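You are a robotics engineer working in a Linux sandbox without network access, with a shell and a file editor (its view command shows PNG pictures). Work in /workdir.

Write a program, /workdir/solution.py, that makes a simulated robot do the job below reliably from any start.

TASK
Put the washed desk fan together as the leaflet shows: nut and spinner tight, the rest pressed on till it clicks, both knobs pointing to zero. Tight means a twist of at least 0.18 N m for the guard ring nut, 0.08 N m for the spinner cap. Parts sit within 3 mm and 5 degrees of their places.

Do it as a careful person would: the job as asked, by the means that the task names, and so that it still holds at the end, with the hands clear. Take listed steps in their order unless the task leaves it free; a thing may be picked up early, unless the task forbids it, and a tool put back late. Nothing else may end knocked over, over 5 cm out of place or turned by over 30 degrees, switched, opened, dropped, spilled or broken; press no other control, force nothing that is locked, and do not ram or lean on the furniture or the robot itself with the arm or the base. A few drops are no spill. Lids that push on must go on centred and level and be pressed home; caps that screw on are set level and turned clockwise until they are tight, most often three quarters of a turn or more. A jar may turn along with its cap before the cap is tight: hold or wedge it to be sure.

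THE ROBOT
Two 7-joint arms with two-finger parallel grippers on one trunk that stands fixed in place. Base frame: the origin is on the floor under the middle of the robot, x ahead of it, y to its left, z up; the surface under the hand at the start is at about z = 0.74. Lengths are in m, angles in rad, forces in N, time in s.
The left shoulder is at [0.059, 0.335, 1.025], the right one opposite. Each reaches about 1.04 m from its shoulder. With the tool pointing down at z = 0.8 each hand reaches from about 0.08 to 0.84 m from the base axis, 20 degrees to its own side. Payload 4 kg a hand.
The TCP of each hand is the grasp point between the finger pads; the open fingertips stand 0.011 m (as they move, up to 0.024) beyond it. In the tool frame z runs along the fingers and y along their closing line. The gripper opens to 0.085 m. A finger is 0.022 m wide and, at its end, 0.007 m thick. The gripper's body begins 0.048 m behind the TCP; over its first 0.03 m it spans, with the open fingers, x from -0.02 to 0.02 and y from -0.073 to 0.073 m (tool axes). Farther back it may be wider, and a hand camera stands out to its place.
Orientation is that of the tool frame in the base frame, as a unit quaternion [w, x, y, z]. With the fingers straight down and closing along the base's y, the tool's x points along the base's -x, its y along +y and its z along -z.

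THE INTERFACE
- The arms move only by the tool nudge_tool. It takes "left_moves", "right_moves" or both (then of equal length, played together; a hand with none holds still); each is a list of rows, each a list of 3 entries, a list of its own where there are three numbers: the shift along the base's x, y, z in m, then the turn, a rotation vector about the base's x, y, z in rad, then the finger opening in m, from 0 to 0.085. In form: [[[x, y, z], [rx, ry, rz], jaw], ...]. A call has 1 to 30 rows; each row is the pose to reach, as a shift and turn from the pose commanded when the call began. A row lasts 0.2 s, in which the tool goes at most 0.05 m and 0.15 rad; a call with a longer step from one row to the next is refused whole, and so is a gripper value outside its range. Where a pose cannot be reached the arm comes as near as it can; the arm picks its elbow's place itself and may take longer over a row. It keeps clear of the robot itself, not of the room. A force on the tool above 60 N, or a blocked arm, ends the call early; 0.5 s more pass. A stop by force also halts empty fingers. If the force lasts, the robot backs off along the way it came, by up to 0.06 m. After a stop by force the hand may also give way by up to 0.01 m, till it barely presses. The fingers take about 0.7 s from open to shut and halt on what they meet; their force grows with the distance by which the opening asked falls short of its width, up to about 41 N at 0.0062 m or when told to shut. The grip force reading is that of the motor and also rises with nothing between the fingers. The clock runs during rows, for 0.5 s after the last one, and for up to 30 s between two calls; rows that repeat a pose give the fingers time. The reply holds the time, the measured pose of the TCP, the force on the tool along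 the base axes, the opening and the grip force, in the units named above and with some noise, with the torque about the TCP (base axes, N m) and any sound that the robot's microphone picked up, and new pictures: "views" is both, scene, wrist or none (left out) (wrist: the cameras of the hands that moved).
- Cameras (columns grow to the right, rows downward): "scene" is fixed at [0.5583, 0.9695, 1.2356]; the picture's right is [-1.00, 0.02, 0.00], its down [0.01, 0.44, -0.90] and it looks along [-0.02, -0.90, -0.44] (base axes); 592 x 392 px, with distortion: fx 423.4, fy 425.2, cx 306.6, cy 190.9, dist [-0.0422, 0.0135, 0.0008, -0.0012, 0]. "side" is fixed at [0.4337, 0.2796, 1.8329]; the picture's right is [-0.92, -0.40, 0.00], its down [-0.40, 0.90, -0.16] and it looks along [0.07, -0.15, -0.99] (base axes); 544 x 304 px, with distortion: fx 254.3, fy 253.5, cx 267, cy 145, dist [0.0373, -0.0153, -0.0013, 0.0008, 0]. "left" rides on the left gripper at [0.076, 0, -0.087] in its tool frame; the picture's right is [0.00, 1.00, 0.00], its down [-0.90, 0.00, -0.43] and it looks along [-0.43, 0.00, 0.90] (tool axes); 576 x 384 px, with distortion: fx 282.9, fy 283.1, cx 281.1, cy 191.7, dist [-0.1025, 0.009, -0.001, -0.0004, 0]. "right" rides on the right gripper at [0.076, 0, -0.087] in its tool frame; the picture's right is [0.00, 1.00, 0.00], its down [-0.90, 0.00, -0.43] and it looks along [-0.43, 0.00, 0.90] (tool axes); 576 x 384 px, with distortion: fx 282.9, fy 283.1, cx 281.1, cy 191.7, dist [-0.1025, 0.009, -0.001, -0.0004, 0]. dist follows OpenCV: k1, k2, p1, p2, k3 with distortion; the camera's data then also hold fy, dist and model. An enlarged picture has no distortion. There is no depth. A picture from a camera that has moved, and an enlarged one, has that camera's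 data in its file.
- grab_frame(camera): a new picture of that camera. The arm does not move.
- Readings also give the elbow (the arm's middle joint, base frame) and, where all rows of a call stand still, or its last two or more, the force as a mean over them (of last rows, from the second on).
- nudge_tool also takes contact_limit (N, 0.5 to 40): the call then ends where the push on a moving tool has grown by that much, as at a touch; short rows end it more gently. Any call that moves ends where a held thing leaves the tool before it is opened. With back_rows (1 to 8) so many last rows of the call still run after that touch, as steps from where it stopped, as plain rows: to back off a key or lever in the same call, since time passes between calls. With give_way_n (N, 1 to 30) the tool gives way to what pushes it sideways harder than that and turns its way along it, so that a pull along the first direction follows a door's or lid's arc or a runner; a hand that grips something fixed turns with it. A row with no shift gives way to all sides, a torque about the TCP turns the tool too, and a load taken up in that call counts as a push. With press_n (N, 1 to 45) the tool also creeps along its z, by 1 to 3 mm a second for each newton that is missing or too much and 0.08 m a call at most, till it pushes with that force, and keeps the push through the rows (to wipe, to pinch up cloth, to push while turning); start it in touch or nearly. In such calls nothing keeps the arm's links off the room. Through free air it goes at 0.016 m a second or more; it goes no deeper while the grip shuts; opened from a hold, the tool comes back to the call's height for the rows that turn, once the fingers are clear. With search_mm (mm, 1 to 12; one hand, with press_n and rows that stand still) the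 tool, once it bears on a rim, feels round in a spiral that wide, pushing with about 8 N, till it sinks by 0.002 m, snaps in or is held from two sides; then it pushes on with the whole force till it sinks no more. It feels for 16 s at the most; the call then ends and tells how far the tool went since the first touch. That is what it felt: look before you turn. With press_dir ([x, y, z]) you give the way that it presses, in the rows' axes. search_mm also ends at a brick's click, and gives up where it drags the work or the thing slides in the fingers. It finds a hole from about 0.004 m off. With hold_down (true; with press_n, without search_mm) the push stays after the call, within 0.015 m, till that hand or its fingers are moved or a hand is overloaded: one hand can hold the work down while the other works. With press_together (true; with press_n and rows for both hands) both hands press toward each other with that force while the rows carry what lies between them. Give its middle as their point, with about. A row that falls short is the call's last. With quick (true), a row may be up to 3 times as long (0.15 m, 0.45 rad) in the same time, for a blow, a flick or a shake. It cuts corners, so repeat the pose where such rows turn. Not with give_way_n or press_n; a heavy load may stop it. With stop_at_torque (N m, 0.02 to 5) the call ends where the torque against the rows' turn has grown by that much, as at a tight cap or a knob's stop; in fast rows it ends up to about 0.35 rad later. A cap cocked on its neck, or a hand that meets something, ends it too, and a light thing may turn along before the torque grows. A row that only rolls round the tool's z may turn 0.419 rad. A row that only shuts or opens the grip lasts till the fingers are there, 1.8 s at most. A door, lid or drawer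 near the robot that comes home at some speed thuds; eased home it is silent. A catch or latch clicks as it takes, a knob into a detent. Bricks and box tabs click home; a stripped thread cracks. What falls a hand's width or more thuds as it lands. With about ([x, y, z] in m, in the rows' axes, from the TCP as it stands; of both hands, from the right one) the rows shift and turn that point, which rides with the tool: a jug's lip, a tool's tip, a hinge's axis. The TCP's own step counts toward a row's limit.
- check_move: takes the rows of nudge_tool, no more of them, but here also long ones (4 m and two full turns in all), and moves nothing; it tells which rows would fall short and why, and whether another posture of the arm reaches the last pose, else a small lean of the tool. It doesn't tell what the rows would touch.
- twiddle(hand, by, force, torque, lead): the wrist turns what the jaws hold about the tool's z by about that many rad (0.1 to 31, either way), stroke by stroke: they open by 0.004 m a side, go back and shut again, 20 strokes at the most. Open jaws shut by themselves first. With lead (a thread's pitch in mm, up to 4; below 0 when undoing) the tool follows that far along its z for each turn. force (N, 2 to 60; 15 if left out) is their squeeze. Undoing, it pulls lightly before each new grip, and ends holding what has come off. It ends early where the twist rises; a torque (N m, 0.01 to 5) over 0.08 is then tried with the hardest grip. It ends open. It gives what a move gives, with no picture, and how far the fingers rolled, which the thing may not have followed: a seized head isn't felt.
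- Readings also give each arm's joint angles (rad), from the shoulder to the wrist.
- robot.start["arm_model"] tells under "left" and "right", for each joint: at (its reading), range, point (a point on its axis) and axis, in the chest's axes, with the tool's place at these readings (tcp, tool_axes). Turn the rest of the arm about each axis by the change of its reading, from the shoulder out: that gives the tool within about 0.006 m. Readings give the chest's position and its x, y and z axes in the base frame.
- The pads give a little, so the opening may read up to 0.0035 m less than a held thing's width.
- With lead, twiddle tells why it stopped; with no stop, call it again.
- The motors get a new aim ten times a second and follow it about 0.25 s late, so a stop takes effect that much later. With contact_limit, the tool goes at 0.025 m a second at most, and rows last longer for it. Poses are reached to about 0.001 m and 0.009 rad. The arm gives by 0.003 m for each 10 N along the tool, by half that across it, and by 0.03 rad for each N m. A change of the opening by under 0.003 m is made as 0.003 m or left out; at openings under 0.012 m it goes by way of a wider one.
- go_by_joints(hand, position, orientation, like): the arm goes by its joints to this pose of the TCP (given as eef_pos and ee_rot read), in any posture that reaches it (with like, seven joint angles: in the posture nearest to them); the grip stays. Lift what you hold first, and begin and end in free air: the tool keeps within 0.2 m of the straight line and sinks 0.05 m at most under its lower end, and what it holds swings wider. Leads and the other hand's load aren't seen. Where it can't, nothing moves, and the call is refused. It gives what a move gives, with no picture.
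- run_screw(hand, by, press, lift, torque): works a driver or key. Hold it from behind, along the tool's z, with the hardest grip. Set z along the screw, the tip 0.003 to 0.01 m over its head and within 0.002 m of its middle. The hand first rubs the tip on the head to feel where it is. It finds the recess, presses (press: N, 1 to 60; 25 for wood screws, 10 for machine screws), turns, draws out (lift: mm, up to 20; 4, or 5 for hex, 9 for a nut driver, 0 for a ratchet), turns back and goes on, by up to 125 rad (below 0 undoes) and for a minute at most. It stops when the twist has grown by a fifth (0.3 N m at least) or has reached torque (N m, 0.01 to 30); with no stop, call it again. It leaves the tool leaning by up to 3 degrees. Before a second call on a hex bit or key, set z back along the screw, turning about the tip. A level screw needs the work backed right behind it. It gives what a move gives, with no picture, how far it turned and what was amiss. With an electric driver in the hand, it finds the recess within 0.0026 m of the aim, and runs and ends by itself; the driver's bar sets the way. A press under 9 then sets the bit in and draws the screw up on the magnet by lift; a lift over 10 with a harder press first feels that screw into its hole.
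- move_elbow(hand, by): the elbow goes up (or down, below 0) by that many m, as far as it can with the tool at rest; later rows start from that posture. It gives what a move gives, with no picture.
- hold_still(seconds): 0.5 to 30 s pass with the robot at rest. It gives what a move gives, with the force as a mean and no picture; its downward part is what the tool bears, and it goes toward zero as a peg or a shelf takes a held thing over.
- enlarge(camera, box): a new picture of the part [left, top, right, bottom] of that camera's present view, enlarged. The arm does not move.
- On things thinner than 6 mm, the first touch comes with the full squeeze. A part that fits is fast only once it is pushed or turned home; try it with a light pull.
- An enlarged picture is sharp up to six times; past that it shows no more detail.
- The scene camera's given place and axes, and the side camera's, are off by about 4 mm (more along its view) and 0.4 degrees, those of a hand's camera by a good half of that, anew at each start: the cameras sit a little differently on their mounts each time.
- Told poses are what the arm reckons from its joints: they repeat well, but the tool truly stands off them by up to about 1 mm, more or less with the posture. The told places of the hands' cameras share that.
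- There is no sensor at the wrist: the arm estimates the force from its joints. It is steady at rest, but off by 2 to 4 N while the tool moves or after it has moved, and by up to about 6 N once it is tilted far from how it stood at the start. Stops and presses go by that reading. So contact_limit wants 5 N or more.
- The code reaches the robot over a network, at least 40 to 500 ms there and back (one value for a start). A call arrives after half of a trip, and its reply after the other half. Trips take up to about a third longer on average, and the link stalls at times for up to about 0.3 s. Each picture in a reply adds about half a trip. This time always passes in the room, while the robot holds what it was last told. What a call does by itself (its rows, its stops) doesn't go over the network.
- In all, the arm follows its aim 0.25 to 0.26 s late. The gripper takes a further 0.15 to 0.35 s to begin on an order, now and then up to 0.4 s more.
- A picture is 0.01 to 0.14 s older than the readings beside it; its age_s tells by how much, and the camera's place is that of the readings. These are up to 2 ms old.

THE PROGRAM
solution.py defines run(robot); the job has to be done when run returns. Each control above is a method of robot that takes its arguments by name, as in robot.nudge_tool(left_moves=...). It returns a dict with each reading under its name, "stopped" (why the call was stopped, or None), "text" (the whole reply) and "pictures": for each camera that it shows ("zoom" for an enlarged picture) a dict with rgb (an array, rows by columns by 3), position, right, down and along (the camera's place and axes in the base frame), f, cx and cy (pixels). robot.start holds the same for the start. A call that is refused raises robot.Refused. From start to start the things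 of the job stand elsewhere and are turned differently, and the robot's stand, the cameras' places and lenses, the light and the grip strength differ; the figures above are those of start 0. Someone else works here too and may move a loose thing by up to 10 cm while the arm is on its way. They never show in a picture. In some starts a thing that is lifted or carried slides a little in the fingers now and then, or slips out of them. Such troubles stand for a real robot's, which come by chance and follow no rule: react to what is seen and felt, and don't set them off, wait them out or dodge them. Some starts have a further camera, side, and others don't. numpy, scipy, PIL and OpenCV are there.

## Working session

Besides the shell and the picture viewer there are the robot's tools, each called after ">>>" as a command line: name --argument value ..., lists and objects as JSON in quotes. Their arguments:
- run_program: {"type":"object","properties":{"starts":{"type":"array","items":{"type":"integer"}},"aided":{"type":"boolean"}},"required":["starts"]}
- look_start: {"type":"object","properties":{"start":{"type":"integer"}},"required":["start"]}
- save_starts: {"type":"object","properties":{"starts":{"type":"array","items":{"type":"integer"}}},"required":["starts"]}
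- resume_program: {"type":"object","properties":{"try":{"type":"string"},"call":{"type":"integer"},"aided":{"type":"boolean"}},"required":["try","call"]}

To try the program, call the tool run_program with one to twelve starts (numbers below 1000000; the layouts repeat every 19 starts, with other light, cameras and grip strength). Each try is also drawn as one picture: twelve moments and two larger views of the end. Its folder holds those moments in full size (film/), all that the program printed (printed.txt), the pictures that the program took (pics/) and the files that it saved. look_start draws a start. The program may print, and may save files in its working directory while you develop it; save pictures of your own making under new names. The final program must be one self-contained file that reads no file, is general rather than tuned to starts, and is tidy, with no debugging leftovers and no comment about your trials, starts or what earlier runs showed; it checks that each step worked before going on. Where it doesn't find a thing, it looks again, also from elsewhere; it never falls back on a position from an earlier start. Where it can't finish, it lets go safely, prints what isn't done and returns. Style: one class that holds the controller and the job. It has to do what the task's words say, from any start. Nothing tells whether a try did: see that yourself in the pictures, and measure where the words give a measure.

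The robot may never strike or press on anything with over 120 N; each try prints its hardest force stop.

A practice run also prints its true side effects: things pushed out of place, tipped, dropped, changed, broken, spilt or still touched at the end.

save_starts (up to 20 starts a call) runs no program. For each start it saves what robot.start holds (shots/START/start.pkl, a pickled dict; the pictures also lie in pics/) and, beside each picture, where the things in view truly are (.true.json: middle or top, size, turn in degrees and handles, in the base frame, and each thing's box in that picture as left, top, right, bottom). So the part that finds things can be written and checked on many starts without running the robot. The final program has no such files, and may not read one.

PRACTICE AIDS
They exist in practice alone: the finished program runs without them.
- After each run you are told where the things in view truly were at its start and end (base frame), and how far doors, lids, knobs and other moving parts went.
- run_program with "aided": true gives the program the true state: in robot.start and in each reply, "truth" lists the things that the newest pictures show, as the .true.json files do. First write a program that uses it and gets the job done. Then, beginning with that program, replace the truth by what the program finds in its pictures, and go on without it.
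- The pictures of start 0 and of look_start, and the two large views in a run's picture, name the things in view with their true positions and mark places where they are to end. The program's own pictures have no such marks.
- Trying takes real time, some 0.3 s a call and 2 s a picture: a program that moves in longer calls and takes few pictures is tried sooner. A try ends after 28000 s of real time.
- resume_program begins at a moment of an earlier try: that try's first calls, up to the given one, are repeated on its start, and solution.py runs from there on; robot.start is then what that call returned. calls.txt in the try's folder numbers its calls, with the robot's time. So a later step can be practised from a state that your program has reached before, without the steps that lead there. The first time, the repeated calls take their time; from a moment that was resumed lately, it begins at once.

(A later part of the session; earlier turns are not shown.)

>>> run_program --starts '[0,1,2,5,7,8,10,11]' --aided true

```text
start 0: the program ran to its end; ended at 804 s after 505 calls; force stops 0; side effects: none; picture: runs/022_start0/film.png
truly, at the start (base frame, m): desk fan base middle [0.715, 0.056, 0.835], turned 89.0 degrees; rear fan guard middle [0.686, 0.426, 0.762], turned 179.0 degrees; fan rotor middle [0.544, -0.148, 0.758], turned -164.0 degrees; speed knob middle [0.524, 0.495, 0.752], turned -175.0 degrees; timer knob middle [0.532, 0.399, 0.752], turned -126.0 degrees; guard ring nut middle [0.702, 0.297, 0.751], turned -143.0 degrees; spinner cap middle [0.548, -0.276, 0.752], turned -27.0 degrees; front fan guard middle [0.68, -0.236, 0.771], turned -94.0 degrees; hub cover middle [0.507, 0.324, 0.753], turned -91.0 degrees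; fan drying tray middle [0.621, -0.201, 0.745], turned -94.0 degrees; fan drying tray middle [0.622, 0.393, 0.745], turned -91.0 degrees
truly, at the end (base frame, m): desk fan base middle [0.617, 0.077, 0.835], turned 90.0 degrees; rear fan guard middle [0.586, 0.077, 0.888], turned 153.0 degrees; fan rotor middle [0.587, 0.077, 0.907], turned -150.0 degrees; speed knob middle [0.681, 0.037, 0.779], turned 90.0 degrees; timer knob middle [0.681, 0.117, 0.779], turned 90.0 degrees; guard ring nut middle [0.587, 0.077, 0.886], turned -98.0 degrees; spinner cap middle [0.587, 0.077, 0.931], turned 2.0 degrees; front fan guard middle [0.586, 0.077, 0.928], turned -66.0 degrees; hub cover middle [0.586, 0.077, 0.957], turned -119.0 degrees; fan drying tray middle [0.622, 0.393, 0.745], turned -91.0 degrees; green toddler t-shirt middle [0.649, 0.67, 0.762], its own corners (two of the hem, then the upper outer ends) [[0.695, 0.614, 0.756], [0.663, 0.617, 0.741], [0.678, 0.673, 0.741], [0.546, 0.616, 0.741]], the middle of its top edge [0.634, 0.704, 0.744], 23% lying open
Trouble: the left hand was stopped: stopped in row 7 (left hand): the held thing left the tool; the commanded pose is now the measured one.
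Trouble: the ring nut slipped out of the fingers.
Trouble: the hub cover slipped out of the fingers.
The fan is assembled.

start 1: the program ran to its end; ended at 2415 s after 998 calls; force stops 0; side effects: none; picture: runs/022_start1/film.png
truly, at the start (base frame, m): desk fan base middle [0.543, 0.161, 0.835], turned -168.0 degrees; rear fan guard middle [0.585, 0.463, 0.762], turned 180.0 degrees; fan rotor middle [0.443, -0.09, 0.758], turned -156.0 degrees; speed knob middle [0.467, 0.539, 0.752], turned -16.0 degrees; timer knob middle [0.425, 0.357, 0.752], turned -171.0 degrees; guard ring nut middle [0.553, 0.333, 0.751], turned -89.0 degrees; spinner cap middle [0.417, -0.229, 0.752], turned 51.0 degrees; front fan guard middle [0.589, -0.157, 0.771], turned -86.0 degrees; hub cover middle [0.389, 0.515, 0.753], turned 94.0 degrees; fan drying tray middle [0.522, 0.43, 0.745], turned -90.0 degrees; fan drying tray middle [0.526, -0.131, 0.745], turned -86.0 degrees; desk fan leaflet middle [0.866, 0.241, 0.873], turned -91.0 degrees; green toddler t-shirt middle [0.55, 0.719, 0.762], its own corners (two of the hem, then the upper outer ends) [[0.596, 0.663, 0.756], [0.564, 0.666, 0.741], [0.579, 0.723, 0.741], [0.446, 0.666, 0.741]], the middle of its top edge [0.534, 0.754, 0.744], 23% lying open
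truly, at the end (base frame, m): desk fan base middle [0.543, 0.161, 0.835], turned -168.0 degrees; rear fan guard middle [0.549, 0.131, 0.888], turned -162.0 degrees; fan rotor middle [0.549, 0.132, 0.907], turned -111.0 degrees; speed knob middle [0.569, 0.232, 0.779], turned -168.0 degrees; timer knob middle [0.49, 0.216, 0.779], turned -168.0 degrees; guard ring nut middle [0.549, 0.132, 0.886], turned 171.0 degrees; spinner cap middle [0.549, 0.132, 0.931], turned 99.0 degrees; front fan guard middle [0.585, -0.092, 0.771], turned 92.0 degrees; hub cover middle [0.389, 0.515, 0.753], turned 94.0 degrees; fan drying tray middle [0.522, 0.43, 0.745], turned -90.0 degrees; green toddler t-shirt middle [0.55, 0.719, 0.762], its own corners (two of the hem, then the upper outer ends) [[0.596, 0.663, 0.756], [0.564, 0.666, 0.741], [0.579, 0.723, 0.741], [0.446, 0.666, 0.741]], the middle of its top edge [0.534, 0.754, 0.744], 23% lying open
Trouble: the speed knob slipped out of the fingers.
Trouble: the rear guard slipped out of the fingers.
Trouble: the rotor slipped out of the fingers.
Trouble: the spinner slipped out of the fingers.
Trouble: the front guard slipped out of the fingers.
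Trouble: the fingers did not close on the front guard.
Trouble: the fingers did not close on the front guard.
Trouble: the fingers did not close on the front guard.
Trouble: the fingers did not close on the front guard.
Trouble: the fingers did not close on the front guard.
Giving up: too much went wrong.
Not done: front guard, hub cover.

start 2: the program ran to its end; ended at 1161 s after 613 calls; force stops 0; side effects: none; picture: runs/022_start2/film.png
truly, at the start (base frame, m): desk fan base middle [0.725, 0.142, 0.835], turned -111.0 degrees; rear fan guard middle [0.735, 0.466, 0.762], turned -178.0 degrees; fan rotor middle [0.583, -0.118, 0.758], turned -160.0 degrees; speed knob middle [0.608, 0.498, 0.752], turned -80.0 degrees; timer knob middle [0.614, 0.35, 0.752], turned -11.0 degrees; guard ring nut middle [0.75, 0.332, 0.751], turned -60.0 degrees; spinner cap middle [0.552, -0.27, 0.752], turned 116.0 degrees; front fan guard middle [0.724, -0.198, 0.771], turned -90.0 degrees; hub cover middle [0.539, 0.321, 0.753], turned 97.0 degrees; fan drying tray middle [0.673, 0.431, 0.745], turned -88.0 degrees; fan drying tray middle [0.663, -0.167, 0.745], turned -90.0 degrees
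truly, at the end (base frame, m): desk fan base middle [0.616, 0.091, 0.835], turned -111.0 degrees; rear fan guard middle [0.644, 0.081, 0.888], turned 153.0 degrees; fan rotor middle [0.644, 0.08, 0.907], turned -152.0 degrees; speed knob middle [0.571, 0.151, 0.779], turned -111.0 degrees; timer knob middle [0.542, 0.076, 0.779], turned -111.0 degrees; guard ring nut middle [0.644, 0.08, 0.886], turned -9.0 degrees; spinner cap middle [0.644, 0.08, 0.931], turned 179.0 degrees; front fan guard middle [0.644, 0.081, 0.928], turned -63.0 degrees; hub cover middle [0.644, 0.081, 0.957], turned -103.0 degrees; fan drying tray middle [0.673, 0.431, 0.745], turned -88.0 degrees
Trouble: the spinner slipped out of the fingers.
Trouble: the front guard slipped out of the fingers.
Trouble: flipped hub cover.
The fan is assembled.

start 5: the program ran to its end; ended at 1867 s after 949 calls; force stops 0; side effects: none; picture: runs/022_start5/film.png
truly, at the start (base frame, m): desk fan base middle [0.588, -0.043, 0.835], turned -84.0 degrees; rear fan guard middle [0.635, 0.313, 0.762], turned 180.0 degrees; fan rotor middle [0.496, -0.23, 0.758], turned -160.0 degrees; speed knob middle [0.503, 0.375, 0.752], turned -111.0 degrees; timer knob middle [0.671, 0.09, 0.748], turned 91.0 degrees; guard ring nut middle [0.554, 0.187, 0.751], turned -137.0 degrees; spinner cap middle [0.443, -0.389, 0.752], turned -174.0 degrees; front fan guard middle [0.638, -0.308, 0.771], turned -90.0 degrees; hub cover middle [0.457, 0.21, 0.753], turned -90.0 degrees; fan drying tray middle [0.572, 0.28, 0.745], turned -90.0 degrees; fan drying tray middle [0.577, -0.277, 0.745], turned -90.0 degrees; desk fan leaflet middle [0.913, 0.011, 0.873], turned -83.0 degrees
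truly, at the end (base frame, m): desk fan base middle [0.588, -0.043, 0.835], turned -84.0 degrees; rear fan guard middle [0.618, -0.04, 0.888], turned -138.0 degrees; fan rotor middle [0.618, -0.04, 0.907], turned -149.0 degrees; speed knob middle [0.52, -0.011, 0.779], turned -84.0 degrees; timer knob middle [0.529, -0.09, 0.779], turned -84.0 degrees; guard ring nut middle [0.618, -0.04, 0.886], turned -35.0 degrees; spinner cap middle [0.618, -0.04, 0.931], turned 95.0 degrees; front fan guard middle [0.618, -0.04, 0.928], turned -61.0 degrees; hub cover middle [0.618, -0.04, 0.957], turned -6.0 degrees; green toddler t-shirt middle [0.6, 0.569, 0.762], its own corners (two of the hem, then the upper outer ends) [[0.645, 0.513, 0.756], [0.614, 0.516, 0.741], [0.628, 0.573, 0.741], [0.496, 0.516, 0.741]], the middle of its top edge [0.584, 0.604, 0.744], 23% lying open; fan drying tray middle [0.572, 0.28, 0.745], turned -90.0 degrees; fan drying tray middle [0.577, -0.278, 0.745], turned -89.0 degrees
Trouble: the timer knob slipped out of the fingers.
Trouble: the rear guard slipped out of the fingers.
Trouble: the ring nut slipped out of the fingers.
Trouble: the spinner slipped out of the fingers.
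Trouble: the hub cover slipped out of the fingers.
Trouble: the hub cover is nowhere to be seen.
The fan is assembled.

start 7: the program ran to its end; ended at 927 s after 390 calls; force stops 0; side effects: none; picture: runs/022_start7/film.png
truly, at the start (base frame, m): desk fan base middle [0.646, -0.004, 0.835], turned 39.0 degrees; rear fan guard middle [0.637, 0.351, 0.762], turned 177.0 degrees; fan rotor middle [0.493, -0.255, 0.758], turned -156.0 degrees; speed knob middle [0.481, 0.396, 0.752], turned -151.0 degrees; timer knob middle [0.599, 0.213, 0.752], turned 152.0 degrees; guard ring nut middle [0.531, 0.219, 0.751], turned -89.0 degrees; spinner cap middle [0.471, -0.374, 0.752], turned -86.0 degrees; front fan guard middle [0.639, -0.324, 0.771], turned -86.0 degrees; hub cover middle [0.438, 0.291, 0.753], turned 94.0 degrees; fan drying tray middle [0.575, 0.294, 0.745], turned -89.0 degrees; fan drying tray middle [0.576, -0.297, 0.745], turned -86.0 degrees
truly, at the end (base frame, m): 
truly, parts that move: red gift box right front ear turns from 90 (shut) to 0 (open) degrees: -0 at the start, -0 to -0 on the way, -0 at the end; red gift box front wall turns from 90 (shut) to 0 (open) degrees: 0 at the start, 0 to 0 on the way, 0 at the end
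Trouble: the speed knob slipped out of the fingers.
Trouble: the fingers did not close on the speed knob.
Trouble: the fingers did not close on the speed knob.
Trouble: the fingers did not close on the speed knob.
Trouble: the fingers did not close on the speed knob.
Trouble: the fingers did not close on the speed knob.
Trouble: the fingers did not close on the speed knob.
Trouble: the fingers did not close on the speed knob.
Trouble: the fingers did not close on the speed knob.
Trouble: the fingers did not close on the speed knob.
Giving up: too much went wrong.
Not done: speed knob, timer knob, rear guard, ring nut, rotor, spinner, front guard, hub cover.

start 8: the program ran to its end; ended at 2248 s after 1009 calls; force stops 2, the hardest at 71 N; side effects: dfan spinner on the floor; dfan base is still touched; dfan rear is still touched; picture: runs/022_start8/film.png
truly, at the start (base frame, m): desk fan base middle [0.541, 0.031, 0.835], turned -94.0 degrees; rear fan guard middle [0.558, 0.387, 0.762], turned 91.0 degrees; fan rotor middle [0.455, -0.18, 0.758], turned -163.0 degrees; speed knob middle [0.41, 0.406, 0.752], turned 47.0 degrees; timer knob middle [0.509, 0.278, 0.752], turned -85.0 degrees; guard ring nut middle [0.593, 0.243, 0.751], turned 11.0 degrees; spinner cap middle [0.418, -0.296, 0.752], turned -93.0 degrees; front fan guard middle [0.591, -0.267, 0.771], turned -93.0 degrees; hub cover middle [0.414, 0.231, 0.753], turned 87.0 degrees; fan drying tray middle [0.532, -0.232, 0.745], turned -93.0 degrees; fan drying tray middle [0.522, 0.33, 0.745], turned -90.0 degrees
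truly, at the end (base frame, m): desk fan base middle [0.211, -0.184, 0.773], turned 107.0 degrees; rear fan guard middle [0.154, -0.196, 0.793], turned -52.0 degrees; fan rotor middle [0.141, -0.196, 0.805], turned 80.0 degrees; speed knob middle [0.304, -0.195, 0.785], turned 107.0 degrees; timer knob middle [0.281, -0.122, 0.764], turned 107.0 degrees; guard ring nut middle [0.156, -0.196, 0.79], turned 97.0 degrees; spinner cap middle [0.119, -0.291, 0.008], turned 14.0 degrees; front fan guard middle [0.596, -0.273, 0.771], turned -93.0 degrees; hub cover middle [0.414, 0.231, 0.753], turned 87.0 degrees; fan drying tray middle [0.522, 0.33, 0.745], turned -90.0 degrees; green toddler t-shirt middle [0.55, 0.619, 0.762], its own corners (two of the hem, then the upper outer ends) [[0.595, 0.563, 0.756], [0.564, 0.566, 0.741], [0.579, 0.623, 0.741], [0.446, 0.566, 0.741]], the middle of its top edge [0.534, 0.654, 0.744], 23% lying open; fan drying tray middle [0.529, -0.231, 0.745], turned -93.0 degrees
Trouble: the rotor slipped out of the fingers.
Trouble: the spinner slipped out of the fingers.
Trouble: the fingers met something beside the spinner.
Trouble: the spinner slipped out of the fingers.
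Trouble: the right hand was stopped: stopped in row 7 (right hand): the force on the tool passed its limit at 71 N (the readings are from after the stop); the commanded pose is now the measured one.
Trouble: the right hand was stopped: stopped in row 7 (right hand): the force on the tool passed its limit at 71 N (the readings are from after the stop); the commanded pose is now the measured one.
Trouble: the fingers did not close on the rotor.
Trouble: the rotor is nowhere to be seen.
Trouble: the rotor is nowhere to be seen.
Trouble: the rotor is nowhere to be seen.
Giving up: too much went wrong.
Not done: rotor, spinner, front guard, hub cover.

start 10: the program ran to its end; ended at 1028 s after 546 calls; force stops 0; side effects: none; picture: runs/022_start10/film.png
truly, at the start (base frame, m): desk fan base middle [0.601, 0.031, 0.835], turned 91.0 degrees; rear fan guard middle [0.632, 0.368, 0.762], turned 178.0 degrees; fan rotor middle [0.494, -0.207, 0.758], turned -164.0 degrees; speed knob middle [0.516, 0.418, 0.752], turned -67.0 degrees; timer knob middle [0.512, 0.25, 0.752], turned 73.0 degrees; guard ring nut middle [0.53, 0.165, 0.747], turned 178.0 degrees; spinner cap middle [0.494, -0.35, 0.752], turned -145.0 degrees; front fan guard middle [0.63, -0.294, 0.771], turned -94.0 degrees; hub cover middle [0.45, 0.307, 0.753], turned -9.0 degrees; fan drying tray middle [0.571, -0.259, 0.745], turned -94.0 degrees; fan drying tray middle [0.568, 0.338, 0.745], turned -92.0 degrees
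truly, at the end (base frame, m): desk fan base middle [0.601, 0.031, 0.835], turned 92.0 degrees; rear fan guard middle [0.571, 0.031, 0.888], turned 151.0 degrees; fan rotor middle [0.571, 0.03, 0.907], turned -149.0 degrees; speed knob middle [0.666, -0.007, 0.779], turned 91.0 degrees; timer knob middle [0.664, 0.073, 0.779], turned 92.0 degrees; guard ring nut middle [0.571, 0.03, 0.886], turned 77.0 degrees; spinner cap middle [0.571, 0.03, 0.931], turned -176.0 degrees; front fan guard middle [0.571, 0.031, 0.928], turned -66.0 degrees; hub cover middle [0.571, 0.031, 0.957], turned -57.0 degrees; fan drying tray middle [0.568, 0.338, 0.745], turned -92.0 degrees; green toddler t-shirt middle [0.6, 0.619, 0.762], its own corners (two of the hem, then the upper outer ends) [[0.645, 0.563, 0.756], [0.614, 0.566, 0.741], [0.629, 0.623, 0.741], [0.496, 0.566, 0.741]], the middle of its top edge [0.584, 0.654, 0.744], 23% lying open; fan drying tray middle [0.571, -0.259, 0.745], turned -94.0 degrees
Trouble: the timer knob slipped out of the fingers.
Trouble: the spinner slipped out of the fingers.
Trouble: the hub cover slipped out of the fingers.
The fan is assembled.

start 11: the program ran to its end; ended at 1180 s after 630 calls; force stops 0; side effects: dfan cover is still touched; picture: runs/022_start11/film.png
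truly, at the start (base frame, m): desk fan base middle [0.586, -0.024, 0.835], turned -90.0 degrees; rear fan guard middle [0.592, 0.247, 0.762], turned 174.0 degrees; fan rotor middle [0.481, -0.266, 0.758], turned 178.0 degrees; speed knob middle [0.389, 0.246, 0.752], turned 101.0 degrees; timer knob middle [0.513, 0.133, 0.752], turned 139.0 degrees; guard ring nut middle [0.603, 0.111, 0.751], turned -26.0 degrees; spinner cap middle [0.427, -0.397, 0.752], turned 155.0 degrees; front fan guard middle [0.583, -0.391, 0.771], turned -112.0 degrees; hub cover middle [0.391, 0.129, 0.753], turned -17.0 degrees; fan drying tray middle [0.537, -0.34, 0.745], turned -112.0 degrees; fan drying tray middle [0.526, 0.221, 0.745], turned -96.0 degrees
truly, at the end (base frame, m): desk fan base middle [0.586, -0.024, 0.835], turned -90.0 degrees; rear fan guard middle [0.616, -0.024, 0.888], turned 131.0 degrees; fan rotor middle [0.616, -0.024, 0.907], turned -168.0 degrees; speed knob middle [0.522, 0.016, 0.779], turned -90.0 degrees; timer knob middle [0.522, -0.064, 0.779], turned -91.0 degrees; spinner cap middle [0.616, -0.024, 0.931], turned -163.0 degrees; front fan guard middle [0.616, -0.024, 0.928], turned -83.0 degrees; hub cover middle [0.424, 0.452, 1.06], turned 31.0 degrees; green toddler t-shirt middle [0.55, 0.519, 0.762], its own corners (two of the hem, then the upper outer ends) [[0.595, 0.463, 0.756], [0.563, 0.466, 0.741], [0.578, 0.523, 0.741], [0.446, 0.466, 0.741]], the middle of its top edge [0.534, 0.554, 0.744], 23% lying open; fan drying tray middle [0.537, -0.34, 0.745], turned -112.0 degrees; fan drying tray middle [0.526, 0.221, 0.745], turned -96.0 degrees
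Trouble: the speed knob slipped out of the fingers.
Trouble: the ring nut slipped out of the fingers.
Trouble: the fingers did not close on the hub cover.
Trouble: the fingers did not close on the hub cover.
Trouble: the fingers did not close on the hub cover.
Trouble: the fingers did not close on the hub cover.
Trouble: the fingers did not close on the hub cover.
Trouble: the fingers did not close on the hub cover.
Trouble: the fingers did not close on the hub cover.
Trouble: the fingers did not close on the hub cover.
Giving up: too much went wrong.
Trouble: the fingers did not close on the hub cover.
Not done: hub cover.
```

```bash
cd /workdir && cat > dev/ev.sh <<'EOF'
#!/bin/bash
# ev.sh RUN : recovery events
grep -E 'DROPPED|INJECT|FOUND|pose\[|!!|> (hand_over|take_off)|thud' /workdir/runs/$1/log.txt | sed -E 's/RuntimeError//; s/([0-9]\.[0-9]{3})[0-9]+/\1/g; s/  +/ /g' | grep -v 'slipped out' | grep -v FOUND | cut -c1-${W:-150}
EOF
chmod +x dev/ev.sh; for s in 0 1 2 5; do echo == $s; dev/ev.sh 022_start$s; done
```

```text
== 0
 152.2 #91 !! shift_base ('the left hand was stopped: stopped in row 7 (left hand): the held thing left the tool; the commanded pose is now the measur
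 473.4 #294 DROPPED ('ring nut', 0.0, False, 0.958) at [0.586 0.076 0.957]
 515.0 #314 pose[52] guess [0.588 0.076 0.88 ] -> [0.587 0.076 0.885] tilt 180 share 0.58 TRUE [0.588, 0.076, 0.886] 0
 717.9 #457 DROPPED ('hub cover', 0.0, False, 0.986) at [0.585 0.076 0.986]
 749.2 #474 pose[79] guess [0.586 0.078 0.96 ] -> [0.586 0.077 0.957] tilt 3 share 0.90 TRUE [0.586, 0.077, 0.958] 0
== 1
 234.1 #106 DROPPED ('speed knob', 0.0, False, 0.810) at [0.568 0.232 0.810]
 304.2 #132 pose[23] guess [0.57 0.232 0.78 ] -> [0.569 0.231 0.780] tilt 0 share 0.81 TRUE [0.569, 0.232, 0.78] 0
 674.0 #297 DROPPED ('rear guard', 0.059, True, 0.967) at [0.541 0.192 0.983 ]
 730.8 #319 pose[47] guess [0.44 0.324 0.752] -> [0.438 0.327 0.766 ] tilt 7 share 0.70 TRUE [0.438, 0.328, 0.766] 7
 982.4 #434 *** heard: thud
 982.4 #434 DROPPED ('rotor', 0.179, True, 0.971) at [ 0.502 -0.042 0.976]
1057.3 #461 pose[66] guess [ 0.498 -0.05 0.752] -> [ 0.494 -0.048 0.763] tilt 6 share 0.71 TRUE [0.495, -0.048, 0.763] 7
1221.7 #537 DROPPED ('spinner', 0.012, False, 0.962) at [0.539 0.121 0.962]
1293.2 #564 pose[79] guess [0.606 0.024 0.78 ] -> [0.604 0.039 0.796] tilt 78 share 0.27 TRUE [0.5, 0.118, 0.883] 175
1325.4 #574 pose[80] guess [0.548 0.042 0.94 ] -> [0.55 0.058 0.921] tilt 74 share 0.38 TRUE [0.5, 0.118, 0.883] 175
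1362.4 #586 pose[81] guess [ 0.662 -0.004 0.752] -> [ 0.681 -0.015 0.732] tilt 111 share 0.27 TRUE [0.5, 0.118, 0.883] 175
1430.1 #612 pose[83] guess [0.608 0.042 0.805] -> [0.591 0.048 0.808] tilt 104 share 0.33 TRUE [0.5, 0.118, 0.883] 175
1467.0 #624 pose[84] guess [0.526 0.276 0.752] -> [0.544 0.257 0.747] tilt 100 share 0.33 TRUE [0.5, 0.118, 0.883] 175
1503.4 #636 pose[85] guess [0.404 0. 0.752] -> [ 0.388 -0.006 0.755] tilt 87 share 0.21 TRUE [0.5, 0.118, 0.883] 175
1574.2 #663 pose[87] guess [0.572 0.286 0.752] -> [0.58 0.303 0.753] tilt 85 share 0.33 TRUE [0.5, 0.118, 0.883] 175
1615.9 #677 pose[88] guess [0.532 0.012 0.752] -> [0.551 0.009 0.742] tilt 85 share 0.42 TRUE [0.5, 0.118, 0.883] 175
1639.7 #685 pose[89] guess [0.736 0.29 0.805] -> [0.752 0.304 0.822] tilt 71 share 0.34 TRUE [0.5, 0.118, 0.883] 175
1639.7 #685 > take_off rotor
1724.7 #716 pose[91] guess [0.5 0.118 0.88 ] -> [0.499 0.118 0.883] tilt 175 share 0.67 TRUE [0.5, 0.118, 0.883] 175
1758.9 #726 > hand_over
1972.8 #835 DROPPED ('front guard', 0.022, False, 0.987) at [0.552 0.109 1.010]
2028.3 #857 pose[110] guess [ 0.582 -0.086 0.752] -> [ 0.583 -0.085 0.771 ] tilt 179 share 0.83 TRUE [0.584, -0.086, 0.771] 180
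2055.9 #866 !! fetch ('the fingers did not close on the front guard')
2114.7 #889 pose[112] guess [ 0.582 -0.088 0.752] -> [ 0.583 -0.087 0.770] tilt 179 share 0.83 TRUE [0.584, -0.088, 0.771] 180
2142.3 #898 !! fetch ('the fingers did not close on the front guard')
2202.8 #922 pose[114] guess [ 0.584 -0.088 0.752] -> [ 0.584 -0.088 0.770] tilt 180 share 0.83 TRUE [0.584, -0.088, 0.771] 180
2230.7 #931 !! fetch ('the fingers did not close on the front guard')
2291.5 #954 pose[116] guess [ 0.584 -0.09 0.752] -> [ 0.584 -0.089 0.771 ] tilt 180 share 0.83 TRUE [0.584, -0.09, 0.771] 180
2311.1 #960 !! fetch ('the fingers did not close on the front guard')
2374.4 #984 pose[118] guess [ 0.584 -0.09 0.752] -> [ 0.584 -0.090 0.770] tilt 180 share 0.83 TRUE [0.585, -0.091, 0.771] 180
2402.6 #993 !! fetch ('the fingers did not close on the front guard')
== 2
 565.7 #314 *** heard: thud
 565.7 #314 DROPPED ('spinner', 0.104, False, 0.961) at [ 0.587 -0.009 0.964 ]
 600.5 #330 pose[59] guess [ 0.608 -0.122 0.752] -> [ 0.608 -0.121 0.757] tilt 83 share 0.49 TRUE [0.609, -0.121, 0.758] 85
 630.0 #340 > hand_over
 789.1 #425 pose[70] guess [ 0.73 -0.198 0.78 ] -> [ 0.729 -0.198 0.769] tilt 1 share 0.80 TRUE [0.73, -0.198, 0.771] 0
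 895.7 #486 INJECT flip hub cover
 910.1 #493 > hand_over
1004.1 #532 pose[81] guess [ 0.64 -0.124 0.752] -> [ 0.640 -0.122 0.752] tilt 179 share 0.83 TRUE [0.64, -0.122, 0.753] 180
1024.7 #540 > hand_over
== 5
 287.7 #152 *** heard: thud
 287.7 #152 DROPPED ('timer knob', 0.197, False, 0.810) at [0.654 0.066 0.964]
 325.7 #171 pose[30] guess [0.662 0.06 0.752] -> [0.662 0.060 0.748] tilt 178 share 0.85 TRUE [0.671, 0.089, 0.956] 0
 343.5 #178 > hand_over
 420.9 #218 INJECT pointer 0.184
 537.4 #282 *** heard: thud
 537.4 #282 DROPPED ('rear guard', 0.138, True, 0.964) at [0.669 0.091 0.984 ]
 572.0 #299 pose[46] guess [0.65 0.126 0.752] -> [0.650 0.124 0.764] tilt 10 share 0.74 TRUE [0.649, 0.124, 0.765] 10
 710.1 #374 DROPPED ('ring nut', 0.0, False, 0.954) at [ 0.619 -0.040 0.954]
 750.0 #393 pose[60] guess [ 0.618 -0.042 0.88 ] -> [ 0.618 -0.040 0.889] tilt 166 share 0.61 TRUE [0.619, -0.041, 0.89] 14
 931.3 #499 DROPPED ('spinner', 0.058, False, 0.959) at [ 0.562 -0.064 0.963]
 964.9 #515 pose[79] guess [ 0.562 -0.066 0.9 ] -> [ 0.562 -0.066 0.905] tilt 18 share 0.51 TRUE [0.562, -0.065, 0.906] 16
 964.9 #515 > take_off rotor
1045.2 #548 pose[81] guess [ 0.576 -0.048 0.88 ] -> [ 0.574 -0.048 0.882 ] tilt 175 share 0.72 TRUE [0.575, -0.049, 0.882] 175
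1074.5 #558 > hand_over
1331.0 #709 *** heard: thud
1331.0 #709 DROPPED ('hub cover', 0.096, True, 0.987) at [0.545 0.027 0.990]
1382.9 #732 pose[106] guess [0.656 0.066 0.752] -> [0.656 0.066 0.759 ] tilt 26 share 0.36 TRUE [0.656, 0.074, 0.764] 90
1413.8 #744 pose[107] guess [0.636 0.06 0.805] -> [0.646 0.054 0.802 ] tilt 24 share 0.26 TRUE [0.656, 0.074, 0.764] 90
1486.9 #774 pose[109] guess [0.65 0.088 0.78 ] -> [0.657 0.069 0.762] tilt 138 share 0.34 TRUE [0.656, 0.074, 0.764] 90
1517.8 #786 pose[110] guess [0.642 0.11 0.805] -> [0.646 0.102 0.827 ] tilt 29 share 0.21 TRUE [0.656, 0.074, 0.764] 90
1573.2 #811 pose[112] guess [0.632 0.082 0.805] -> [0.649 0.080 0.806] tilt 21 share 0.23 TRUE [0.656, 0.074, 0.764] 90
1573.2 #811 !! recover ('the hub cover is nowhere to be seen')
1629.4 #834 pose[114] guess [0.656 0.066 0.752] -> [0.656 0.067 0.758] tilt 27 share 0.37 TRUE [0.656, 0.074, 0.764] 90
1658.7 #845 pose[115] guess [0.636 0.06 0.805] -> [0.648 0.053 0.800] tilt 25 share 0.24 TRUE [0.656, 0.074, 0.764] 90
1718.1 #872 pose[117] guess [0.65 0.088 0.78 ] -> [0.658 0.069 0.758] tilt 33 share 0.42 TRUE [0.656, 0.074, 0.764] 90
```

```bash
cd /workdir && for s in 7 8 10 11; do echo == $s; dev/ev.sh 022_start$s | head -22; done; grep -B8 -A6 'left the tool' runs/022_start0/log.txt | head -24 | sed 's/ q \[[^]]*\]//' | cut -c1-150
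```

```text
== 7
 257.0 #127 *** heard: thud
 257.0 #127 DROPPED ('speed knob', 0.015, False, 0.811) at [ 0.590 -0.043 0.963]
 305.9 #149 pose[26] guess [ 0.596 -0.058 0.752] -> [ 0.597 -0.057 0.770] tilt 164 share 0.47 TRUE [0.641, -0.011, 0.778] 180
 338.5 #159 !! fetch ('the fingers did not close on the speed knob')
 379.3 #177 pose[28] guess [ 0.596 -0.058 0.752] -> [ 0.597 -0.057 0.770] tilt 164 share 0.49 TRUE [0.641, -0.011, 0.778] 180
 411.2 #187 !! fetch ('the fingers did not close on the speed knob')
 451.9 #205 pose[30] guess [ 0.596 -0.058 0.752] -> [ 0.597 -0.058 0.770] tilt 164 share 0.46 TRUE [0.641, -0.011, 0.778] 180
 484.1 #215 !! fetch ('the fingers did not close on the speed knob')
 524.8 #233 pose[32] guess [ 0.596 -0.06 0.752] -> [ 0.596 -0.061 0.769] tilt 167 share 0.44 TRUE [0.641, -0.011, 0.778] 180
 556.6 #243 !! fetch ('the fingers did not close on the speed knob')
 607.4 #265 pose[34] guess [ 0.596 -0.058 0.752] -> [ 0.595 -0.058 0.77 ] tilt 165 share 0.48 TRUE [0.641, -0.011, 0.778] 180
 624.9 #271 !! fetch ('the fingers did not close on the speed knob')
 663.6 #289 pose[36] guess [ 0.598 -0.06 0.752] -> [ 0.598 -0.057 0.770] tilt 162 share 0.46 TRUE [0.641, -0.011, 0.778] 180
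 691.8 #298 !! fetch ('the fingers did not close on the speed knob')
 732.5 #316 pose[38] guess [ 0.598 -0.06 0.752] -> [ 0.595 -0.058 0.770] tilt 164 share 0.46 TRUE [0.642, -0.011, 0.778] 180
 760.4 #325 !! fetch ('the fingers did not close on the speed knob')
 809.1 #346 pose[40] guess [ 0.598 -0.06 0.752] -> [ 0.599 -0.058 0.770] tilt 163 share 0.47 TRUE [0.642, -0.011, 0.778] 180
 837.4 #355 !! fetch ('the fingers did not close on the speed knob')
 885.8 #376 pose[42] guess [ 0.598 -0.058 0.752] -> [ 0.599 -0.058 0.77 ] tilt 165 share 0.49 TRUE [0.642, -0.011, 0.778] 180
 917.4 #386 !! fetch ('the fingers did not close on the speed knob')
== 8
 443.8 #269 DROPPED ('rotor', 0.047, False, 0.971) at [ 0.571 -0.019 0.974]
 476.1 #286 pose[51] guess [ 0.576 -0.022 0.9 ] -> [ 0.576 -0.018 0.912] tilt 15 share 0.73 TRUE [0.576, -0.018, 0.913] 15
 595.4 #358 *** heard: thud
 595.4 #358 DROPPED ('spinner', 0.170, False, 0.962) at [ 0.480 -0.118 0.963]
 640.6 #379 pose[63] guess [ 0.4 -0.186 0.752] -> [ 0.402 -0.185 0.757] tilt 89 share 0.40 TRUE [0.402, -0.184, 0.758] 85
 671.6 #390 pose[64] guess [0.604 0.09 0.88 ] -> [0.609 0.071 0.893] tilt 125 share 0.41 TRUE [0.402, -0.184, 0.758] 85
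 705.2 #402 pose[65] guess [ 0.586 -0.09 0.752] -> [ 0.581 -0.097 0.744] tilt 102 share 0.32 TRUE [0.402, -0.184, 0.758] 85
 775.5 #431 pose[67] guess [ 0.476 -0.002 0.78 ] -> [ 0.474 -0.004 0.781] tilt 16 share 0.52 TRUE [0.402, -0.184, 0.758] 85
 789.5 #435 !! fetch ('the fingers met something beside the spinner')
 831.6 #455 pose[69] guess [ 0.4 -0.186 0.752] -> [ 0.401 -0.185 0.756] tilt 90 share 0.40 TRUE [0.402, -0.184, 0.758] 85
 864.9 #466 pose[70] guess [0.606 0.09 0.88 ] -> [0.611 0.071 0.893] tilt 126 share 0.40 TRUE [0.402, -0.184, 0.758] 85
 896.5 #478 pose[71] guess [ 0.584 -0.09 0.752] -> [ 0.584 -0.096 0.750] tilt 103 share 0.31 TRUE [0.402, -0.184, 0.758] 85
 956.7 #505 pose[73] guess [0.476 0. 0.78 ] -> [ 0.474 -0.004 0.781] tilt 12 share 0.63 TRUE [0.402, -0.184, 0.758] 85
1044.3 #538 !! search ('the right hand was stopped: stopped in row 7 (right hand): the force on the tool passed its limit at 71 N (the readings are fr
1082.7 #557 pose[76] guess [ 0.496 -0.316 0.78 ] -> [ 0.515 -0.298 0.765] tilt 70 share 0.33 TRUE [0.334, -0.232, 0.748] 180
1104.9 #562 !! search ('the right hand was stopped: stopped in row 7 (right hand): the force on the tool passed its limit at 71 N (the readings are fr
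1143.2 #581 pose[78] guess [ 0.432 -0.33 0.805] -> [ 0.425 -0.317 0.794] tilt 101 share 0.35 TRUE [0.334, -0.232, 0.748] 180
1178.2 #592 pose[79] guess [ 0.392 -0.11 0.752] -> [ 0.372 -0.129 0.757] tilt 84 share 0.27 TRUE [0.332, -0.233, 0.748] 180
1209.5 #602 pose[80] guess [ 0.66 -0.35 0.752] -> [ 0.640 -0.342 0.738] tilt 76 share 0.40 TRUE [0.332, -0.233, 0.748] 180
1277.4 #630 pose[82] guess [ 0.256 -0.176 0.78 ] -> [ 0.241 -0.174 0.792] tilt 121 share 0.37 TRUE [0.332, -0.233, 0.748] 180
1310.7 #641 pose[83] guess [ 0.272 -0.178 0.805] -> [ 0.260 -0.180 0.791] tilt 69 share 0.33 TRUE [0.332, -0.233, 0.748] 180
1343.3 #650 *** heard: thud, thud
== 10
 193.8 #98 INJECT pointer -0.132
 309.6 #162 DROPPED ('timer knob', 0.0, False, 0.812) at [0.663 0.073 0.812 ]
 348.4 #180 pose[32] guess [0.664 0.074 0.78 ] -> [0.663 0.073 0.780] tilt 1 share 0.82 TRUE [0.664, 0.073, 0.78] 0
 670.4 #362 DROPPED ('spinner', 0.0, False, 0.959) at [0.570 0.029 0.959]
 714.2 #382 pose[66] guess [0.572 0.032 0.92 ] -> [0.570 0.030 0.932] tilt 1 share 0.62 TRUE [0.571, 0.03, 0.931] 0
 852.6 #459 DROPPED ('hub cover', 0.014, False, 0.985) at [0.555 0.039 0.989]
 895.8 #477 pose[81] guess [0.554 0.036 0.96 ] -> [0.554 0.035 0.964] tilt 3 share 0.87 TRUE [0.554, 0.035, 0.964] 0
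== 11
 167.9 #96 *** heard: thud
 167.9 #96 DROPPED ('speed knob', 0.067, True, 0.812) at [0.534 0.083 0.914]
 228.4 #125 pose[22] guess [0.544 0.07 0.752] -> [0.543 0.070 0.748] tilt 179 share 0.78 TRUE [0.389, 0.246, 0.906] 1
 257.2 #135 > hand_over
 597.4 #323 *** heard: thud
 597.4 #323 DROPPED ('ring nut', 0.113, False, 0.923) at [0.594 0.087 0.962]
 640.8 #344 pose[51] guess [0.598 0.098 0.752] -> [0.597 0.096 0.755] tilt 168 share 0.73 TRUE [0.598, 0.097, 0.756] 167
 906.1 #513 INJECT flip hub cover
 919.1 #520 > hand_over
 944.4 #530 !! hand_over ('the fingers did not close on the hub cover')
 944.4 #530 > hand_over
 972.5 #542 !! hand_over ('the fingers did not close on the hub cover')
 972.5 #542 > hand_over
1000.5 #554 !! hand_over ('the fingers did not close on the hub cover')
1000.5 #554 > hand_over
1028.2 #566 !! hand_over ('the fingers did not close on the hub cover')
1028.2 #566 > hand_over
1056.4 #578 !! hand_over ('the fingers did not close on the hub cover')
1056.4 #578 > hand_over
1084.7 #590 !! hand_over ('the fingers did not close on the hub cover')
1084.7 #590 > hand_over
1112.6 #602 !! hand_over ('the fingers did not close on the hub cover')
 140.3 #83       . left [0.6549 0.0688 0.97  ] F [0.3, -0.2, 1.0] Tz 0.08 gap 0.0505   
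 140.3 #84     fit[18] shift_base boss [0.6846 0.0554 0.8904] d [ 0.9 -0.7  2.4] share 0.88
 141.6 #85       . left [0.6808 0.0572 0.9699] F [-0.5, 1.3, 1.1] Tz 0.01 gap 0.0505   
 145.3 #86       . left [0.6804 0.0569 0.902 ] F [1.0, 0.6, 0.8] Tz 0.02 gap 0.0505 {'contact_limit': 10}  
 146.5 #87       . left [0.6808 0.0579 0.8983] F [1.3, 0.1, 1.8] Tz 0.06 gap 0.0505 {'contact_limit': 10}  
 147.6 #88       . left [0.6807 0.0567 0.8961] F [1.6, -0.2, 0.8] Tz -0.01 gap 0.0505 {'contact_limit': 10}  
 148.8 #89       . left [0.681  0.0574 0.8959] F [3.5, 1.4, 0.8] Tz -0.01 gap 0.027   
 150.4 #90       . left [0.6796 0.0561 0.9068] F [1.5, -1.0, -6.6] Tz -0.15 gap 0.027   
 152.2 #91       . left [0.6123 0.0802 0.9071] F [1.0, 1.1, 0.5] Tz -0.01 gap 0.0   STOP stopped in row 7 (left hand): the held thing left the tool; t
 152.2 #91 !! shift_base RuntimeError('the left hand was stopped: stopped in row 7 (left hand): the held thing left the tool; the commanded pose is no
 152.2 #91 > recover
 153.4 #92       . left [0.6125 0.0801 0.9073] F [1.2, 0.8, 0.9] Tz -0.01 gap 0.0122   
 155.4 #93       . left [0.5845 0.0915 1.0025] F [0.9, 0.2, -0.3] Tz -0.06 gap 0.0122   
 155.4 #93 > find_fan
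 156.7 #94       . left [0.5853 0.0918 1.0803] F [0.3, 0.8, 0.2] Tz -0.04 gap 0.0122   
 159.7 #95       . left [0.4196 0.45   1.0802] F [-0.5, 0.4, 1.6] Tz -0.04 gap 0.0122   
```

```bash
cd /workdir && for f in $(grep -l 'left the tool' runs/*/log.txt); do if ! grep -B3 'left the tool' $f | grep -q DROPPED; then echo == $f; grep -B9 -m1 'left the t' $f | grep -E '      \. |> ' | tail -6 | sed -E 's/ q \[[^]]*\]//; s/F \[.*Tz [-0-9.]+//' | cut -c1-110; fi; done 2>/dev/null | head -70
```

```text
== runs/015_start0/log.txt
 177.4 #111 > sight_place speed knob
 179.2 #112       . left [0.5257 0.4945 0.9771]  gap 0.0277 q7 -1.41   
 182.8 #113       . left [0.6254 0.0506 0.9767]  gap 0.0277 q7 -0.595   
 182.8 #114 > insert speed knob
 184.3 #115       . left [0.6746 0.0506 0.973 ]  gap 0.0277 q7 -0.433   
 188.1 #116       . left [0.6812 0.0478 0.8883]  gap 0.0 q7 -0.496 {'contact_limit': 10}  STOP stopped in row 
== runs/017_start12/log.txt
 376.5 #224 > sight_place ring nut
 378.4 #225       . left [0.6372 0.2285 0.9798]  gap 0.0443 q7 -0.131   
 380.4 #226       . left [0.5545 0.087  0.9789]  gap 0.0443 q7 -0.197   
 380.4 #227 > insert ring nut
 382.1 #228       . left [0.609  0.0612 0.9758]  gap 0.0443 q7 -0.162   
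 384.2 #229       . left [0.609  0.06   0.9365]  gap 0.0336 q7 -0.178 {'contact_limit': 10}  STOP stopped in r
== runs/017_start16/log.txt
 328.7 #174       . left [0.5004 0.5435 0.7998]  gap 0.016 q7 0.194 {'contact_limit': 10}  
 330.1 #175       . left [0.5003 0.5449 0.7967]  gap 0.016 q7 0.195 {'contact_limit': 10}  
 331.6 #176       . left [0.5006 0.5439 0.7933]  gap 0.016 q7 0.202 {'contact_limit': 10}  
 333.3 #177       . left [0.5007 0.5439 0.7933]  gap 0.0036 q7 0.202   
 333.3 #177 > check_hold
 335.4 #179       . left [0.5001 0.5442 0.8437]  gap 0.0 q7 0.183   STOP stopped in row 5 (left hand): the hel
== runs/017_start2/log.txt
 954.7 #393       . right [ 0.7179 -0.1985  0.8203]  gap 0.0603 q7 0.168 {'contact_limit': 10}  
 956.1 #394       . right [ 0.7182 -0.1986  0.8175]  gap 0.0603 q7 0.164 {'contact_limit': 10}  
 957.5 #395       . right [ 0.7174 -0.1996  0.8145]  gap 0.0603 q7 0.173 {'contact_limit': 10}  
 959.5 #396       . right [ 0.7174 -0.1993  0.8147]  gap 0.0466 q7 0.173   
 959.5 #396 > check_hold
 961.5 #398       . right [ 0.7177 -0.1989  0.8648]  gap 0.0337 q7 0.169   STOP stopped in row 5 (right hand):
== runs/017_start4/log.txt
 746.3 #375       . right [ 0.4757 -0.3148  0.8398]  gap 0.0397 q7 -0.04   
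 747.5 #376       . right [ 0.4765 -0.3135  0.8292]  gap 0.0397 q7 -0.049   
 750.3 #377       . right [ 0.4757 -0.3138  0.7847]  gap 0.0397 q7 -0.056 {'contact_limit': 10}  
 751.5 #378       . right [ 0.4763 -0.3138  0.7812]  gap 0.0397 q7 -0.049 {'contact_limit': 10}  
 752.7 #379       . right [ 0.4767 -0.3145  0.7781]  gap 0.0397 q7 -0.037 {'contact_limit': 10}  
 754.7 #380       . right [ 0.4773 -0.3153  0.7843]  gap 0.0 q7 -0.035   STOP stopped in row 1 (right hand): t
== runs/022_start0/log.txt
 145.3 #86       . left [0.6804 0.0569 0.902 ]  gap 0.0505 {'contact_limit': 10}  
 146.5 #87       . left [0.6808 0.0579 0.8983]  gap 0.0505 {'contact_limit': 10}  
 147.6 #88       . left [0.6807 0.0567 0.8961]  gap 0.0505 {'contact_limit': 10}  
 148.8 #89       . left [0.681  0.0574 0.8959]  gap 0.027   
 150.4 #90       . left [0.6796 0.0561 0.9068]  gap 0.027   
 152.2 #91       . left [0.6123 0.0802 0.9071]  gap 0.0   STOP stopped in row 7 (left hand): the held thing le
== runs/022_start2/log.txt
 744.3 #404       . right [ 0.7173 -0.1988  0.8642]  gap 0.0599   
 747.2 #405       . right [ 0.7173 -0.1983  0.8206]  gap 0.0599 {'contact_limit': 10}  
 748.6 #406       . right [ 0.7169 -0.1979  0.8177]  gap 0.0599 {'contact_limit': 10}  
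 750.0 #407       . right [ 0.7185 -0.1981  0.8149]  gap 0.0599 {'contact_limit': 10}  
 752.3 #408       . right [ 0.7181 -0.1983  0.8147]  gap 0.0477   
 754.1 #409       . right [ 0.7177 -0.1987  0.8641]  gap 0.0363   STOP stopped in row 5 (right hand): the held
== runs/022_start8/log.txt
 995.0 #517       . right [ 0.4275 -0.0044  0.937 ]  gap 0.0272   
 995.0 #517 > put_down
 997.3 #518       . right [ 0.4281 -0.0052  0.9548]  gap 0.0272   
1002.4 #519       . right [ 0.4695 -0.1559  0.9589]  gap 0.0272   
1003.5 #520       . right [ 0.4695 -0.155   0.9581]  gap 0.0272   
1005.3 #521       . right [ 0.4716 -0.1553  0.8292]  gap 0.0   STOP stopped in row 6 (right hand): the held th
```

```bash
cd /workdir && grep -B7 -m1 'did not close on the front guard' runs/022_start1/log.txt | sed -E 's/ q \[[^]]*\]//' | cut -c1-150;  grep -B7 -m1 'did not close on the hub' runs/022_start11/log.txt | sed -E 's/ q \[[^]]*\]//' | cut -c1-150; grep -A22 'pose\[117' runs/022_start5/log.txt | sed -E 's/ q \[[^]]*\]//' | cut -c1-130 | tail -19; cat dev/t_pose.py dev/drops.py dev/ld.py
```

```text
2042.5 #860       . right [ 0.4201 -0.4502  1.0801] F [0.2, 0.1, 1.5] Tz -0.12 gap 0.0851   
2045.7 #861       . right [ 0.6094 -0.1635  1.0798] F [-2.2, -1.9, 0.2] Tz -0.14 gap 0.016   
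2048.2 #862       . right [ 0.6084 -0.1637  0.8632] F [-0.9, -2.0, 0.7] Tz -0.15 gap 0.016   
2051.3 #863       . right [ 0.6089 -0.163   0.8186] F [-0.9, -1.8, 2.0] Tz 0.03 gap 0.016 {'contact_limit': 10}  
2052.9 #864       . right [ 0.6094 -0.164   0.8166] F [-0.8, -1.4, 0.9] Tz -0.11 gap 0.016 {'contact_limit': 10}  
2054.4 #865       . right [ 0.6087 -0.1631  0.8133] F [-0.6, -1.8, 2.0] Tz -0.09 gap 0.016 {'contact_limit': 10}  
2055.9 #866       . right [ 0.6091 -0.1634  0.813 ] F [-2.2, -1.3, 3.2] Tz -0.12 gap 0.0076   
2055.9 #866 !! fetch RuntimeError('the fingers did not close on the front guard')
 930.9 #524       . left [0.4807 0.0303 1.1374] F [1.1, -3.4, 1.5] Tz -0.24 gap 0.0472   
 934.3 #525       . right [ 0.4809 -0.0819  1.1479] F [-0.8, 2.2, 0.7] Tz -0.1 gap 0.0659   
 937.3 #526       . right [ 0.4789 -0.0318  1.1428] F [-0.5, 2.0, 1.7] Tz 0.23 gap 0.0659 {'contact_limit': 10}  
 939.2 #527       . right [ 0.4804 -0.0126  1.1406] F [-1.2, 2.7, 0.9] Tz 0.04 gap 0.0659 {'contact_limit': 10}  
 941.1 #528       . right [ 0.4806 -0.0138  1.1407] F [-0.7, 0.2, 0.7] Tz 0.07 gap 0.0349   
 942.3 #529       . right [ 0.4796 -0.0126  1.1412] F [-1.1, 2.5, 0.5] Tz -0.01 gap 0.0472   
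 944.4 #530       . right [ 0.4795 -0.112   1.15  ] F [-0.9, 3.3, -0.7] Tz -0.03 gap 0.0472   
 944.4 #530 !! hand_over RuntimeError('the fingers did not close on the hub cover')
1718.1 #872   plan lean -0.30 twist 1.88 top [-0.0014  0.      0.0156]
1726.1 #874       . left [0.6118 0.0714 1.0798] F [1.6, 2.2, 0.6] Tz -0.14 gap 0.0848   
1731.3 #875       . left [0.4204 0.4504 1.0805] F [1.8, 2.5, -0.5] Tz -0.14 gap 0.0848   
1732.2 #876       . left [0.4206 0.4502 1.0803] F [1.8, 2.4, -0.7] Tz -0.12 gap 0.0848   
1738.3 #878       . left [0.6623 0.114  1.0799] F [1.3, 1.2, -0.1] Tz -0.02 gap 0.06   
1740.5 #879       . left [0.6632 0.1139 0.9143] F [1.4, 1.8, -1.0] Tz -0.02 gap 0.06   
1747.0 #880       . left [0.6592 0.0724 0.788 ] F [1.4, 1.8, -1.7] Tz -0.11 gap 0.06 {'contact_limit': 10}  
1748.3 #881       . left [0.6593 0.0733 0.7839] F [1.9, 2.0, -1.4] Tz 0.07 gap 0.06 {'contact_limit': 10}  
1749.7 #882       . left [0.6591 0.0722 0.7811] F [1.8, 2.5, -1.3] Tz -0.13 gap 0.06 {'contact_limit': 10}  
1751.8 #883       . left [0.6592 0.0722 0.7814] F [1.9, 2.6, -1.3] Tz -0.13 gap 0.048   
1754.5 #884       . left [0.6627 0.1139 0.914 ] F [0.6, 1.1, -0.7] Tz -0.13 gap 0.048   
1754.5 #884 > put_down
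1759.3 #885       . left [0.5518 0.2378 0.9149] F [3.3, 1.4, -1.6] Tz -0.04 gap 0.048   
1761.1 #886       . left [0.5523 0.2377 0.8243] F [2.2, 1.2, -2.1] Tz -0.12 gap 0.048   
1763.9 #887       . left [0.5519 0.2375 0.7842] F [1.3, 0.5, -0.5] Tz -0.24 gap 0.048 {'contact_limit': 8}  STOP stopped in row 2 
1763.9 #887 > release left
1765.3 #888       . left [0.5519 0.2374 0.7842] F [2.1, 0.6, -1.3] Tz -0.28 gap 0.0604   
1766.8 #889       . left [0.5522 0.2372 0.8242] F [3.6, 2.9, -1.9] Tz -0.06 gap 0.0604   
1766.8 #889 > find_fan
import sys,time; sys.path.insert(0,'dev')
from drops import *
K=[(13.6,8.2),(13.85,-8.5),(3.7,-8.5)]
SH={'speed knob':K,'timer knob':K,'spinner':[(12,7.7),(14,3.5),(14,-8),(3.3,-8)],'ring nut':[(13.8,7),(22.9,7),(22.9,-7),(13.8,-7)],
'hub cover':[(23.65,7.5),(23.65,-2.5),(18,-9)],'rotor':[(3.25,14),(19,14),(19,-14),(4.6,-14)],
'rear guard':[(14.2,-15),(31.4,-15),(79.8,18),(31.4,-18),(14.2,-18)],'front guard':[(18.15,27.5),(24.1,27.5),(84,-27.5),(24.1,19)]}
SH={n:getattr(PARTS[n],'shape',SH[n]) for n in SH}
def draw(pic,shape,c,F):
    im=pic['rgb'].copy()
    for p in project(pic,c+rims(pic,shape,c,F,40)[0]): cv2.circle(im,(int(round(p[0])),int(round(p[1]))),2,(255,0,0),-1)
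    return im[:,96:480].copy()
if __name__=='__main__':
    D=load(); rng=np.random.default_rng(0); ims=[]; lab=[]
    for i in map(int,sys.argv[1:]) if sys.argv[1:] else range(len(D)):
        d=D[i]
        if i in (17,23): continue
        pics=[unpack(n[1]) for n in d['near'][1:]]; c=np.array(d['t']['centre']); t=time.time()
        cc,up,sh=find_pose(pics,SH[d['name']],c+rng.normal(0,.004,3)); F=Rotation.align_vectors([up],[UP])[0].as_matrix()
        print(i,d['name'],'true tilt',d['t']['tilt'],'mine %.0f'%np.degrees(np.arccos(F[2,2])),'share %.2f'%sh,np.round((cc-c)*1e3,1),'%.1fs'%(time.time()-t))
        ims.append(draw(pics[0],SH[d['name']],cc,F)); lab.append(str(i))
    sheet(ims,'/tmp/m.png',int(os.environ.get('C',8)),float(os.environ.get('S',.42)),lab)
import sys,glob,os,pickle; sys.path[:0]=['src','dev']
from final import *; from ld import sheet
def unpack(p): return dict(p,rgb=cv2.imdecode(p['rgb'],1))
def load(pat='runs/018*'):
    out=[]
    for f in sorted(glob.glob(pat+'/drops.pkl')):
        for d in pickle.load(open(f,'rb')):
            d['run']=f.split('/')[1]; out.append(d)
    return out
import pickle,glob,numpy as np,cv2,sys
from PIL import Image
np.set_printoptions(precision=4,suppress=True,linewidth=220)
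def load(pat='runs/012_*'):
    return {f.split('/')[-2]:pickle.load(open(f,'rb')) for f in sorted(glob.glob('/workdir/'+pat+'/data.pkl'))}
def sheet(ims,out,cols,scale=1.,labels=None):
    ims=[cv2.resize(np.ascontiguousarray(i if i.ndim==3 else np.dstack([i]*3)).astype(np.uint8),None,fx=scale,fy=scale,interpolation=cv2.INTER_AREA) for i in ims]
    h=max(i.shape[0] for i in ims); w=max(i.shape[1] for i in ims); R=(len(ims)+cols-1)//cols
    M=np.zeros((R*h,cols*w,3),np.uint8)
    for k,i in enumerate(ims):
        y,x=k//cols*h,k%cols*w; M[y:y+i.shape[0],x:x+i.shape[1]]=i
        if labels: cv2.putText(M,str(labels[k]),(x+2,y+12),0,.42,(255,0,255),1)
    Image.fromarray(M).save(out)
```

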